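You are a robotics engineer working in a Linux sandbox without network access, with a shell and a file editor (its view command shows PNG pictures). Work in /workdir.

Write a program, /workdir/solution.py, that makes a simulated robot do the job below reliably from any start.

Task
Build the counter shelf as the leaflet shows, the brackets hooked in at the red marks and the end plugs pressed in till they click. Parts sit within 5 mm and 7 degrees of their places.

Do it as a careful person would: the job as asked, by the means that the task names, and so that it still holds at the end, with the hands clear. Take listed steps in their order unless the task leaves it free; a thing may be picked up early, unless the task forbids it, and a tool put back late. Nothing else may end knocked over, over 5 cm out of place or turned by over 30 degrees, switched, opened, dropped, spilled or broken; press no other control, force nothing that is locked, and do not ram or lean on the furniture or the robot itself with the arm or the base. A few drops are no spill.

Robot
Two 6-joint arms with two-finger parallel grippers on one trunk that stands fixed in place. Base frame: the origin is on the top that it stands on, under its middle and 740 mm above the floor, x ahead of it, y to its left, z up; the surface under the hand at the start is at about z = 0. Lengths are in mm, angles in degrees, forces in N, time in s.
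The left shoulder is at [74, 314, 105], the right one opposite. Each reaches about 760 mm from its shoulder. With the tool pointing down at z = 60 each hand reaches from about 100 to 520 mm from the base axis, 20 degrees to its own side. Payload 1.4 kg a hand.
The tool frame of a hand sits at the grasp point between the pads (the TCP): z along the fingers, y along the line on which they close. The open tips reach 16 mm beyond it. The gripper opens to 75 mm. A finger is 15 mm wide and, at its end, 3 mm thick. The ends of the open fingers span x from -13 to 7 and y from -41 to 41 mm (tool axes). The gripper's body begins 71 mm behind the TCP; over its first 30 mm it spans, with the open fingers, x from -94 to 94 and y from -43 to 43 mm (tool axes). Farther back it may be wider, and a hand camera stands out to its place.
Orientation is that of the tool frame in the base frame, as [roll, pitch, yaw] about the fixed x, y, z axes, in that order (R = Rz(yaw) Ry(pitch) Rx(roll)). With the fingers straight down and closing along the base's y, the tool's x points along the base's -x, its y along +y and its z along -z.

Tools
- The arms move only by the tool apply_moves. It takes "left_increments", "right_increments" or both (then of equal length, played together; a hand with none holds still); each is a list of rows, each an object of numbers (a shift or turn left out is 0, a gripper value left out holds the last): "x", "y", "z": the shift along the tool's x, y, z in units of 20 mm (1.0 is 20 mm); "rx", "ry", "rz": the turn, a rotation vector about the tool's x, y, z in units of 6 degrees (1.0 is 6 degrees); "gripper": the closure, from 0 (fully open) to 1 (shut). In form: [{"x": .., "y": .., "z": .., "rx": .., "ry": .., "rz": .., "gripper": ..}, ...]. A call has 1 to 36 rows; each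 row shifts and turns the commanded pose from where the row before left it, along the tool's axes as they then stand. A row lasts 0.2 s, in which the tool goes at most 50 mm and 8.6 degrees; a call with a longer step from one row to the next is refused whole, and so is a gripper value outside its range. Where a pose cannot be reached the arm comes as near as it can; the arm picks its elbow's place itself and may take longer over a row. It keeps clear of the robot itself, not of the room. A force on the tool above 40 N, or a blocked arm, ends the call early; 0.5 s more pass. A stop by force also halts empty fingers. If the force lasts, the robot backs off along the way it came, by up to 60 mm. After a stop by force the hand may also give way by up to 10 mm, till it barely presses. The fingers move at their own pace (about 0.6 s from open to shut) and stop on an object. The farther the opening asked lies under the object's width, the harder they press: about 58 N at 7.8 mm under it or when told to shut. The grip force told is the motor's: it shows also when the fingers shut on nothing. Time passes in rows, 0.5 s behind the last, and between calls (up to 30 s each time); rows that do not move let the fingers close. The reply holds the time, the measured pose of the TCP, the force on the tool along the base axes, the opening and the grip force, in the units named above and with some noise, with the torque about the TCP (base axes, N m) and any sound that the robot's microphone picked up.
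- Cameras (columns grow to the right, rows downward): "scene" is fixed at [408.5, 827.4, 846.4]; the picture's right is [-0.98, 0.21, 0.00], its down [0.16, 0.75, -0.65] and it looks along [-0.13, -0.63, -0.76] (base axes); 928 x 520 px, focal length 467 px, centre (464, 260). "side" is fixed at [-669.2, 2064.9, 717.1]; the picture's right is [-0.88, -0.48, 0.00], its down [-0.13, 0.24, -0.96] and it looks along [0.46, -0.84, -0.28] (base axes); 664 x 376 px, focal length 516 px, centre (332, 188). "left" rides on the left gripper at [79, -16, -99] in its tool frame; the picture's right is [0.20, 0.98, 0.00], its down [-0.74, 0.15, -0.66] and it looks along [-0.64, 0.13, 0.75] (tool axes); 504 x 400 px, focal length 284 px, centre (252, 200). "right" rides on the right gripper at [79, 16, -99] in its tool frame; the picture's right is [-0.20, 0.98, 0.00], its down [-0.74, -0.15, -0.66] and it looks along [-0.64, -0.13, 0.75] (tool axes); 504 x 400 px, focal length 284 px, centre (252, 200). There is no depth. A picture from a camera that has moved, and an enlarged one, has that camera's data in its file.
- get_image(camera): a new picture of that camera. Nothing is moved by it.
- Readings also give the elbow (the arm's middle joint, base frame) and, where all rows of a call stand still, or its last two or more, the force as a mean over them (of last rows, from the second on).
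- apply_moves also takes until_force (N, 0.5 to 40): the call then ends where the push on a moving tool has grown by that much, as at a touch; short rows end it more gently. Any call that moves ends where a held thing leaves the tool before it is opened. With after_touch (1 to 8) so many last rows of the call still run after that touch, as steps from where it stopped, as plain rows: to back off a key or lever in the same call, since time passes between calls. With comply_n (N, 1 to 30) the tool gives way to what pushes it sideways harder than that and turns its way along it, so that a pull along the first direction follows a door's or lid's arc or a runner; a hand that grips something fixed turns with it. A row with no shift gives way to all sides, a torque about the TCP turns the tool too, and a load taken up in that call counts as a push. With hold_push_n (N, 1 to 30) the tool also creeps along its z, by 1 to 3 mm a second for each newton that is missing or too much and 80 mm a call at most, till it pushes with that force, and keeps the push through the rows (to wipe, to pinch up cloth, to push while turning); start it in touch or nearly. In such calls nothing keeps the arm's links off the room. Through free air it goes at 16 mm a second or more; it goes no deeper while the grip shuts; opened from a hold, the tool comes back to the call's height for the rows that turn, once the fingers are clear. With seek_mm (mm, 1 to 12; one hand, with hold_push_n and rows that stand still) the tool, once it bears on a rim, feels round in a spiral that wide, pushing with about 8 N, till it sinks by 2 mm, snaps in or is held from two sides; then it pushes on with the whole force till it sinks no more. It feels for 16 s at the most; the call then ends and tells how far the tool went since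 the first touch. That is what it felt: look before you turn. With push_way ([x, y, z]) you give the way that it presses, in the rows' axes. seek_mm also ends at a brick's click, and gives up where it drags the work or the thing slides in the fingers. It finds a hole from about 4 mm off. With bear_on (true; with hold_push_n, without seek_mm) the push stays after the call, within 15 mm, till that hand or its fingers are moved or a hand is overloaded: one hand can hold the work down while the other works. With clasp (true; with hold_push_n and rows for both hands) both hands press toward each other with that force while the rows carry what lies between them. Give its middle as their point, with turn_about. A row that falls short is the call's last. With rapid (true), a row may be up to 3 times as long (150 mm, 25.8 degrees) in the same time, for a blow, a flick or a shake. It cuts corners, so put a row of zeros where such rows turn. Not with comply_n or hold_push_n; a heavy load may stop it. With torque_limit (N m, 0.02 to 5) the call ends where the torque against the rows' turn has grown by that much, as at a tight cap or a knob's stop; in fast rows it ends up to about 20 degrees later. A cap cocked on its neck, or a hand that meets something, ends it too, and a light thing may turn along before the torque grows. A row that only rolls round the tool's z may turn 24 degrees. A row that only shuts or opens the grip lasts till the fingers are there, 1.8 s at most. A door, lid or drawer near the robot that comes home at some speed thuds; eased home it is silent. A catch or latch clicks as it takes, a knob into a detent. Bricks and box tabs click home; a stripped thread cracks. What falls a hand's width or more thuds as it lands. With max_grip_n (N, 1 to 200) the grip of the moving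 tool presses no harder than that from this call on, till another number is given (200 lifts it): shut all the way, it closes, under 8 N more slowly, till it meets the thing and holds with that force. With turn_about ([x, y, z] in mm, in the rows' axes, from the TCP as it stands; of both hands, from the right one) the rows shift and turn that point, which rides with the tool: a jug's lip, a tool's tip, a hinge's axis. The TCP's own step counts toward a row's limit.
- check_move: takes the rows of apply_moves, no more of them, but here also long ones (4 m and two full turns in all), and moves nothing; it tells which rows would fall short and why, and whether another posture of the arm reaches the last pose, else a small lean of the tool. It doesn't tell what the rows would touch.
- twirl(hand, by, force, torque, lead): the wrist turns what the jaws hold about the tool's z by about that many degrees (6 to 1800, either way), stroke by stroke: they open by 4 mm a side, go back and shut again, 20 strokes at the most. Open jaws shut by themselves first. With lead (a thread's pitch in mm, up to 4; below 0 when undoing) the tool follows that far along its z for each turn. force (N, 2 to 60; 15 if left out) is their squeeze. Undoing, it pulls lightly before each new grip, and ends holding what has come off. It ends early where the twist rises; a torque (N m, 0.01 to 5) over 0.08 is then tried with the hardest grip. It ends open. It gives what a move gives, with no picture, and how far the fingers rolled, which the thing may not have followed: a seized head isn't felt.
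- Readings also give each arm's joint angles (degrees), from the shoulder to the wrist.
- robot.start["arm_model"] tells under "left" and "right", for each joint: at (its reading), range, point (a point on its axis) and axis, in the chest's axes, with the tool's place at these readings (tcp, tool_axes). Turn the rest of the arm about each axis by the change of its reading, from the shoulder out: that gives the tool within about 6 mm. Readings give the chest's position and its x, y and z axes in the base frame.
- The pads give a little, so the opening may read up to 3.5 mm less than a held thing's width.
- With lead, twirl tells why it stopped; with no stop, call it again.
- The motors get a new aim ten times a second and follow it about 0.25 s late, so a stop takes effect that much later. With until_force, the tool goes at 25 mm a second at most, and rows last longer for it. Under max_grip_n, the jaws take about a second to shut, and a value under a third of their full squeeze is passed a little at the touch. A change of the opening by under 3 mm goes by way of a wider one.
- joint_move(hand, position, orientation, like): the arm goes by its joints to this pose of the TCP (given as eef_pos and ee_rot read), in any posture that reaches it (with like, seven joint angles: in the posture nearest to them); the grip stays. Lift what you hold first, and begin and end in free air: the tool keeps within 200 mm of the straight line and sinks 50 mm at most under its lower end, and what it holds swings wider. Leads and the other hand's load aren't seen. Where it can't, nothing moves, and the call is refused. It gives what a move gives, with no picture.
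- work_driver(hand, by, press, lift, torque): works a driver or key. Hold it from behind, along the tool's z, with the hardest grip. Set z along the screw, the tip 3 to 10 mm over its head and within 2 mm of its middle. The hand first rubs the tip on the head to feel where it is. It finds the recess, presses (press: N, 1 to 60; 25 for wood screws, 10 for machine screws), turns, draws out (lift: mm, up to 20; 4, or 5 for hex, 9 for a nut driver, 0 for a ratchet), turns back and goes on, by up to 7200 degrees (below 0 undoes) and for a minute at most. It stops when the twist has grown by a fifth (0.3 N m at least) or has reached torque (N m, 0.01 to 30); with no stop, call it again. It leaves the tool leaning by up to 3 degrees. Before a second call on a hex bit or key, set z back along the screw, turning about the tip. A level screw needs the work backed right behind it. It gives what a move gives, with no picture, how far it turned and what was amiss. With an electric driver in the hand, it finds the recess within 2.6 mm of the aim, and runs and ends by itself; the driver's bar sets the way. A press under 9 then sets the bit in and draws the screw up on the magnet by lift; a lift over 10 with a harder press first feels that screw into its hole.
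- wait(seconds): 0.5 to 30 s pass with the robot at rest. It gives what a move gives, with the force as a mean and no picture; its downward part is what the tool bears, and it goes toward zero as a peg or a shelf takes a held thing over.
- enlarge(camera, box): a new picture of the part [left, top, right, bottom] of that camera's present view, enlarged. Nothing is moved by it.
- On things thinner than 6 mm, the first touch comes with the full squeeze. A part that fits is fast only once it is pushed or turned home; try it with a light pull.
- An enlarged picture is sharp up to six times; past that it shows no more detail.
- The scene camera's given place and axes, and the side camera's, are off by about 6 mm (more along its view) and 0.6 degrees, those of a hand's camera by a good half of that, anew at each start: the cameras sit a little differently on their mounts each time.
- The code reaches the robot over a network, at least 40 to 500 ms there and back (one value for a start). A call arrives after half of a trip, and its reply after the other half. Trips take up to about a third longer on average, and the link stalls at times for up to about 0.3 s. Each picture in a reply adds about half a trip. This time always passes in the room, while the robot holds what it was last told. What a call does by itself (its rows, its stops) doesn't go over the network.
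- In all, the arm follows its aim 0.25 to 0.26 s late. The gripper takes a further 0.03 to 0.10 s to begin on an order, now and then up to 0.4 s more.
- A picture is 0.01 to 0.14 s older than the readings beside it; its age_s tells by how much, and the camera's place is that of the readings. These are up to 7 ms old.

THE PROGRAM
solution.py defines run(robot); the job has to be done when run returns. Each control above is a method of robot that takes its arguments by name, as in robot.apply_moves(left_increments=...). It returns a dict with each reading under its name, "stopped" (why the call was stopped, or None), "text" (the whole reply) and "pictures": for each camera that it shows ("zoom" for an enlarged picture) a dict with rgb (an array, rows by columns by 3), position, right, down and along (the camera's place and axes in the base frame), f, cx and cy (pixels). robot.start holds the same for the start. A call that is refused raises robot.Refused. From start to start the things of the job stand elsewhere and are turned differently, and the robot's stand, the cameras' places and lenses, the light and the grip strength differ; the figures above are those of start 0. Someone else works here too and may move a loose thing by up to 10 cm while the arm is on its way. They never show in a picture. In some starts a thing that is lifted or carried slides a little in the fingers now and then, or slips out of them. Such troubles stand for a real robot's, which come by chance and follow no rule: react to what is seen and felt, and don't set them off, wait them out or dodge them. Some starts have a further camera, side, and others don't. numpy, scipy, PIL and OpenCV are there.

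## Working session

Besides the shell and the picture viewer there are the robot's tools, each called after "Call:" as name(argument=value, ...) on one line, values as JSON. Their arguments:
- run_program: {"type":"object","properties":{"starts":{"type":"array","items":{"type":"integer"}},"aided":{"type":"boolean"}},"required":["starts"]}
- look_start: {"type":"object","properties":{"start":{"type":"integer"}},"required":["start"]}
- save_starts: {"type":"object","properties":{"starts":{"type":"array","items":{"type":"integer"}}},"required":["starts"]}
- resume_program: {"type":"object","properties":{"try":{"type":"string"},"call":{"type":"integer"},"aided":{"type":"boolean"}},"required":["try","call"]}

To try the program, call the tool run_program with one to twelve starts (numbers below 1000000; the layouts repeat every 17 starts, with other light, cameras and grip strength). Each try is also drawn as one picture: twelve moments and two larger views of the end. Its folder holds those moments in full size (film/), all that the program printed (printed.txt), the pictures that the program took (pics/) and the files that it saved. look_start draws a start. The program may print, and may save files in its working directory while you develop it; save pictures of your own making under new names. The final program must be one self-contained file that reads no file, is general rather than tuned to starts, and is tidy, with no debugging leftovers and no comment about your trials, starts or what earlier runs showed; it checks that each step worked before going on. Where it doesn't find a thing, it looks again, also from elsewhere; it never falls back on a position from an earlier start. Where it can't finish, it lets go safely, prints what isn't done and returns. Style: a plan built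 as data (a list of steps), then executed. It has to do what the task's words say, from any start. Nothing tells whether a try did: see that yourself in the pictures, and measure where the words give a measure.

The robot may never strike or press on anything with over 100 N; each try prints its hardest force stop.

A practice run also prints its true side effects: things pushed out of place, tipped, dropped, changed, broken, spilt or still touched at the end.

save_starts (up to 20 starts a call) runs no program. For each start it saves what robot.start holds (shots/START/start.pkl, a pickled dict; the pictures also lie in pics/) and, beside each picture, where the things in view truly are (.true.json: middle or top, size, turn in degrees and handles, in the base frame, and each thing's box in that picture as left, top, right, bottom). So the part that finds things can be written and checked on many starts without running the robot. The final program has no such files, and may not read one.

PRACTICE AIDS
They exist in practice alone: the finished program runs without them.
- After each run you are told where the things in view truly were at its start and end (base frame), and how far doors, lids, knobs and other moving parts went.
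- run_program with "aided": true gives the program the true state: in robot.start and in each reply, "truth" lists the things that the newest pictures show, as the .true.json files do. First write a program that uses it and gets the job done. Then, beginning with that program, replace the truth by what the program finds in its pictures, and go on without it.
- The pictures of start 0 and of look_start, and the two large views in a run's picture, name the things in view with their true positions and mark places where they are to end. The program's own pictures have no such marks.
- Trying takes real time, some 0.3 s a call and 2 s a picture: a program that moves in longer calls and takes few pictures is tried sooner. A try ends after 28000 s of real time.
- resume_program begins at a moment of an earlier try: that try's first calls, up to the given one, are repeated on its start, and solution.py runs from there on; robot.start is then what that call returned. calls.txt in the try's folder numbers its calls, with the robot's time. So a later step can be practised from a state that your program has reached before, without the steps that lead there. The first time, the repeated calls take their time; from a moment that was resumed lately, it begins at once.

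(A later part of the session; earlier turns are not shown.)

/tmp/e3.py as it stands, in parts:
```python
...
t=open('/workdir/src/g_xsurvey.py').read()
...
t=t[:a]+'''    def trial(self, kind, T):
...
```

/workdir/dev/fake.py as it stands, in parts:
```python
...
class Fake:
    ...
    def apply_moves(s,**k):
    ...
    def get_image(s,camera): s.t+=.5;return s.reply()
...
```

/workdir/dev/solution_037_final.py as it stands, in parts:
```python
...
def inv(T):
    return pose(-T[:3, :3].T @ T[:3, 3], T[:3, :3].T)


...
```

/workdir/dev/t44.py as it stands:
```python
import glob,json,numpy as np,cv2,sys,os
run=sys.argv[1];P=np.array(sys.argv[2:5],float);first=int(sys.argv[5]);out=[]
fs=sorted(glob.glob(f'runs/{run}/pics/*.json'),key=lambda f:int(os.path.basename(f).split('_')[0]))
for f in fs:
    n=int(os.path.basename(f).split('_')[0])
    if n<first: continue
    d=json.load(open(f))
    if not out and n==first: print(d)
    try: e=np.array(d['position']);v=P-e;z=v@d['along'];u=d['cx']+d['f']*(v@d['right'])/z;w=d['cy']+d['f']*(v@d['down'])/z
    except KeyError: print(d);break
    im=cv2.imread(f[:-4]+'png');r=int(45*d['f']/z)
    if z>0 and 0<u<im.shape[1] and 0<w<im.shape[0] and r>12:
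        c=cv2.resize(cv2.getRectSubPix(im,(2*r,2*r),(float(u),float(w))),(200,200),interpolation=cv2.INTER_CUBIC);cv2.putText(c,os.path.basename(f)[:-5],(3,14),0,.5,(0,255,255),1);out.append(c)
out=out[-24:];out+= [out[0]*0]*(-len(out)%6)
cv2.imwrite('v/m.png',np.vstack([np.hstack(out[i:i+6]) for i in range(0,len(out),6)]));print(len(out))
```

```bash
cd /workdir && cat > solution.py <<'E'
import numpy as np
from scipy.spatial.transform import Rotation as R
def run(robot):
    T = np.eye(4); T[:3, 3] = robot.start["left_eef_pos"]; T[:3, :3] = R.from_euler("xyz", robot.start["left_ee_rot"], degrees=True).as_matrix()
    S = np.eye(4); S[:3, :3] = R.from_euler("z", 4, degrees=True).as_matrix(); c = np.array([60, 300, 0.]); S[:3, 3] = c - S[:3, :3] @ c
    D = np.linalg.inv(T) @ S @ T
    row = dict(zip(("x", "y", "z", "rx", "ry", "rz"), np.r_[D[:3, 3] / 20, R.from_matrix(D[:3, :3]).as_rotvec(degrees=True) / 6].tolist()))
    for _ in range(3):
        print(robot.apply_moves(left_increments=[row] * 6)["stopped"])
        r = robot.get_image(camera="scene")
        print([(t.get("centre"), t.get("yaw"), t.get("tilt")) for t in r.get("truth", []) if "plug" in t["name"]])
E
```

```text
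(no output)
```

Call:
resume_program(try="037_start185", call=1531, aided=true)

```text
start 185: the program ran to its end; ended at 2415 s after 6 calls; force stops 0; side effects: none; picture: runs/039_start185/film.png
truly, at the start (base frame, mm): shelf plinth middle [190.0, -20.0, 35.0], turned 75.0 degrees; slotted upright middle [331.0, 230.0, 28.0], turned -90.0 degrees; hook bracket middle [263.0, 283.0, 35.0], turned -90.0 degrees; hook bracket middle [418.0, 283.0, 35.0], turned -90.0 degrees; shelf board middle [331.0, 390.0, 56.0], turned -180.0 degrees; front rail middle [342.0, 485.0, 6.0], turned 153.0 degrees; slotted upright middle [331.0, -292.0, 28.0], turned -90.0 degrees; hook bracket middle [262.0, -346.0, 35.0], turned -91.0 degrees; hook bracket middle [417.0, -348.0, 35.0], turned -91.0 degrees; shelf board middle [327.0, -453.0, 56.0], turned 0.0 degrees; front rail middle [350.0, -397.0, 24.0], turned -1.0 degrees; end plug middle [224.0, 343.0, 20.0], turned -37.0 degrees; end plug middle [163.0, -499.0, 12.0], turned 140.0 degrees; shelf parts tray middle [331.0, 308.0, 21.0], turned -90.0 degrees; teal t-shirt middle [111.0, -769.0, 44.0], its own corners (two of the hem, then the upper outer ends) [[123.0, -838.0, 1.0], [119.0, -628.0, 9.0], [172.0, -715.0, 1.0], [162.0, -754.0, 1.0]], the middle of its top edge [184.0, -699.0, 1.0], 14% lying open; shelf parts tray middle [330.0, -372.0, 21.0], turned -90.0 degrees
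truly, at the end (base frame, mm): shelf plinth middle [278.0, 4.0, 35.0], turned -88.0 degrees; slotted upright middle [326.0, 127.0, 158.0], turned -88.0 degrees; hook bracket middle [267.0, 123.0, 226.0], turned -88.0 degrees; hook bracket middle [269.0, 124.0, 98.0], turned -88.0 degrees; shelf board middle [270.0, 4.0, 247.0], turned -88.0 degrees; front rail middle [232.0, 3.0, 260.0], turned 92.0 degrees; slotted upright middle [337.0, -113.0, 158.0], turned -88.0 degrees; hook bracket middle [277.0, -115.0, 226.0], turned -88.0 degrees; hook bracket middle [279.0, -116.0, 98.0], turned -88.0 degrees; shelf board middle [272.0, 5.0, 120.0], turned -88.0 degrees; front rail middle [234.0, 4.0, 132.0], turned 92.0 degrees; end plug middle [325.0, 126.0, 300.0], turned -89.0 degrees; end plug middle [335.0, -113.0, 300.0], turned -86.0 degrees; shelf parts tray middle [331.0, -381.0, 21.0], turned -89.0 degrees
None
[([325.0, 126.0, 300.0], -89.0, 1), ([335.0, -113.0, 300.0], -86.0, 1)]
None
[([325.0, 126.0, 300.0], -89.0, 1), ([335.0, -113.0, 300.0], -86.0, 1)]
None
[([325.0, 126.0, 300.0], -89.0, 1), ([335.0, -113.0, 300.0], -86.0, 1)]
```

```bash
cd /workdir && cp dev/solution_037_final.py solution.py && cmp solution.py runs/037_start193/solution.py && echo "restored, identical to the tested file"
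```

```text
restored, identical to the tested file
```

```bash
cd /workdir && for s in 175 178 179; do echo "== $s"; awk '/===== left plug 0/{p=1} p' runs/036_start$s/log.txt | grep "=====\|SOUND\|press\|stage\|final" | cut -c1-110 | tail -22; done; python3 - <<'E'
import subprocess,cv2,numpy as np
rows=[]
for s,p in ((183,(374,-123,300)),(186,(381,-121,300)),(188,(372,-90,300)),(193,(368,-96,300))):
    subprocess.run(['python3','dev/t44.py',f'037_start{s}',*map(str,p),'900'],capture_output=True)
    rows.append(cv2.imread('v/m.png')[-200:])
cv2.imwrite('v/m.png',np.vstack(rows))
E
```

```text
== 175
 1756 c911 ===== left plug 0
 1781 c924 ===== left plug 1
 1828 c959 stage 1 1 [2.2 0.9 8.3] [-0.8 1.4 4.0]
 1851 c968 stage 1 2 [0.3 0.4 1.4] [-1.5 0.4 2.0]
 1862 c978 final [0.1 0.3 1.6] [-0.3 0.1 -1.6 -0.0 0.1 -0.0] True
 1880 c985 press 6 [0.3 0.0 3.8] True
 1882 c987 press 10 [0.1 0.0 7.1] True
 1884 c989 press 14 [-0.2 -0.2 11.7] True
 1901 c997 ===== right plug 0
 2022 c1064 stage 1 1 [0.1 0.8 1.1] [0.1 0.6 2.2]
 2031 c1071 final [0.3 0.5 0.4] [0.0 0.2 -0.3 1.0 3.1 0.0] True
 2048 c1078 press 6 [-0.2 0.1 4.3] True
 2050 c1080 press 10 [-0.2 0.1 8.3] True
 2053 c1082 press 14 [-0.1 0.2 12.2] True
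== 178
 1482 c999 ===== left plug 0
 1504 c1014 ===== left plug 1
 1599 c1077 stage 1 1 [0.0 0.3 2.2] [-0.3 -1.0 3.6]
 1605 c1085 final [0.1 0.4 0.4] [-0.2 0.1 0.3 -0.7 0.7 0.3] True
 1617 c1092 press 6 [1.2 -0.3 6.4] True
 1619 c1094 press 10 [0.0 -0.6 10.2] True
 1620 c1096 press 14 [0.4 -1.3 13.1] True
 1635 c1104 ===== right plug 0
 1754 c1183 stage 1 1 [0.3 0.6 1.8] [1.1 -0.6 2.5]
 1760 c1191 final [0.1 0.2 1.2] [0.3 -0.2 -1.2 0.1 0.6 -0.2] True
 1774 c1198 press 6 [0.1 -0.2 4.9] True
 1775 c1200 press 10 [-0.4 1.4 11.6] True
 1776 c1202 press 14 [0.7 0.5 14.0] True
== 179
 1470 c881 ===== left plug 0
 1597 c958 stage 1 1 [0.1 0.5 2.2] [0.3 0.2 1.5]
 1605 c965 final [0.0 0.3 1.5] [0.3 0.0 -1.5 -0.3 -0.1 -0.1] True
 1619 c972 press 6 [0.1 0.5 4.4] True
 1621 c974 press 10 [0.6 -0.2 9.7] True
 1623 c976 press 14 [0.2 0.6 12.9] True
 1638 c984 ===== right plug 0
 1686 c1007 SOUND heard: thud
 1702 c1017 ===== right plug 1
 1854 c1073 ===== right plug 2
 1918 c1119 ===== right plug 3
 1961 c1139 ===== right plug 4
 2051 c1184 ===== right plug 5
 2282 c1245 ===== right plug 6
 2516 c1300 ===== right plug 7
 2683 c1365 ===== right plug 8
 2828 c1438 stage 1 1 [0.4 0.5 1.0] [0.4 -0.2 2.4]
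 2837 c1446 final [0.1 0.4 0.8] [0.3 -0.2 -0.8 0.3 -0.0 0.6] True
 2852 c1453 press 6 [0.0 0.8 3.0] True
 2854 c1455 press 10 [0.3 -0.3 9.0] True
 2856 c1457 press 14 [0.7 -0.1 12.9] True
```

View /workdir/v/m.png

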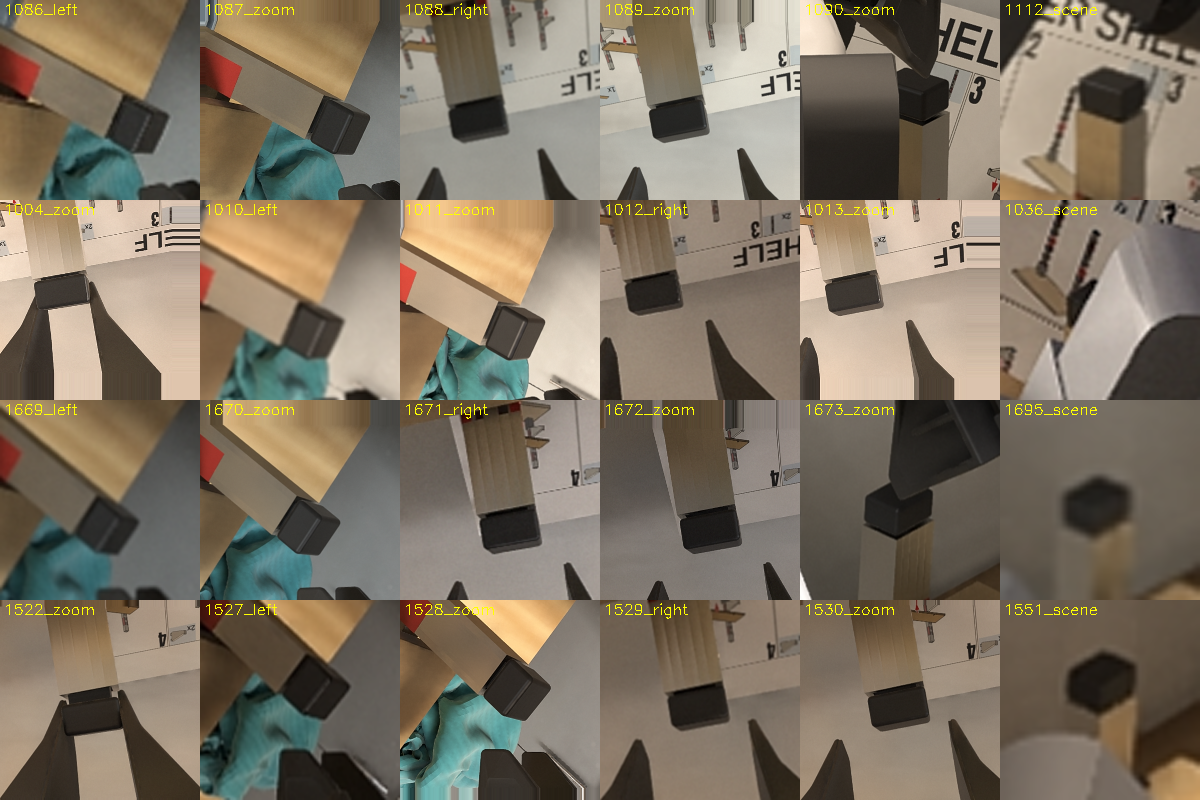

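```bash
cd /workdir && for s in 170 171 172 173 175 176 178 179 181 182; do echo "== $s: $(grep -o '^[0-9]* \|heard: [a-z, ]*' runs/036_start$s/text.txt | grep -B1 'heard: .*\(snap\|click\|pop\)' | grep -v '^--' | tr '\n' ' ')  | press at $(grep 'press 6' runs/036_start$s/log.txt | awk '{print $2,$NF}' | tr '\n' ' ')"; done; grep "heard: snap" runs/036_start175/text.txt | cut -c1-700
```

```text
== 170: 1011  heard: snap 1099  heard: snap   | press at c1011 True c1099 True 
== 171: 1362  heard: snap 1454  heard: snap   | press at c1362 True c1472 True 
== 172: 840  heard: snap 964  heard: snap   | press at c860 True c982 True 
== 173: 885  heard: snap 992  heard: snap   | press at c887 True c994 True 
== 175: 985  heard: snap 1065  heard: snap   | press at c985 True c1078 True 
== 176: 1356  heard: snap 1453  heard: snap   | press at c1358 True c1455 True 
== 178: 1072  heard: snap 1184  heard: snap   | press at c1092 True c1198 True 
== 179: 972  heard: snap 1439  heard: snap   | press at c972 True c1453 True 
== 181: 1135  heard: snap 1214  heard: snap   | press at c1137 True c1234 True 
== 182: 851  heard: snap 945  heard: snap   | press at c851 True c963 True 
985 apply_moves clock: 1879.6 | left_eef_pos: [370.4, 147.4, 323.7] | left_ee_rot: [177.6, 50.1, 177.3] | left_ft_force: [0.3, 0.0, 3.8] | left_torque: [-0.04, -0.07, 0.01] | left_finger_gap: 0.0 | left_finger_force: 41.4 | left_joint angles: [36.3, -2.8, 0.0, 70.4, 68.6, 117.3, 23.5] | left_elbow: [66.2, 295.9, 369.2] | right_eef_pos: [392.7, -17.4, 383.9] | right_ee_rot: [-116.8, 6.6, -11.8] | right_ft_force: [-1.3, 0.3, -0.5] | right_torque: [-0.02, -0.04, -0.01] | right_finger_gap: 26.6 | right_finger_force: 0.0 | right_joint angles: [28.4, 4.2, 0.0, 65.2, 60.4, 44.3, -113.4] | right_elbow: [95.0, -281.0,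 368.1] | left joints allow a turn about the tool's z of: [150.0, -90.0] | chest pos
1065 apply_moves clock: 2026.8 | left_eef_pos: [360.3, 20.8, 363.7] | left_ee_rot: [-114.8, -2.1, 179.7] | left_ft_force: [-1.9, -0.2, -1.9] | left_mean force: [-1.54, 0.4, -1.49] | left_torque: [-0.01, -0.06, 0.01] | left_finger_gap: 0.0 | left_finger_force: 41.7 | left_joint angles: [20.3, 22.2, 0.0, 47.1, 75.5, 30.9, 41.8] | left_elbow: [172.1, 258.0, 349.1] | right_eef_pos: [373.6, -97.0, 319.4] | right_ee_rot: [178.6, 50.8, 179.1] | right_ft_force: [0.1, -0.1, 0.5] | right_mean force: [0.0, 0.12, 0.52] | right_torque: [0.01, 0.0, -0.02] | right_finger_gap: 43.0 | right_finger_force: 0.0 | right_joint angles: [43.3, 3.5, 0.0, 65.3, 69.0, 121.5, 31.1] | right_elbow: [86.1, -275.2, 369.0] 
```

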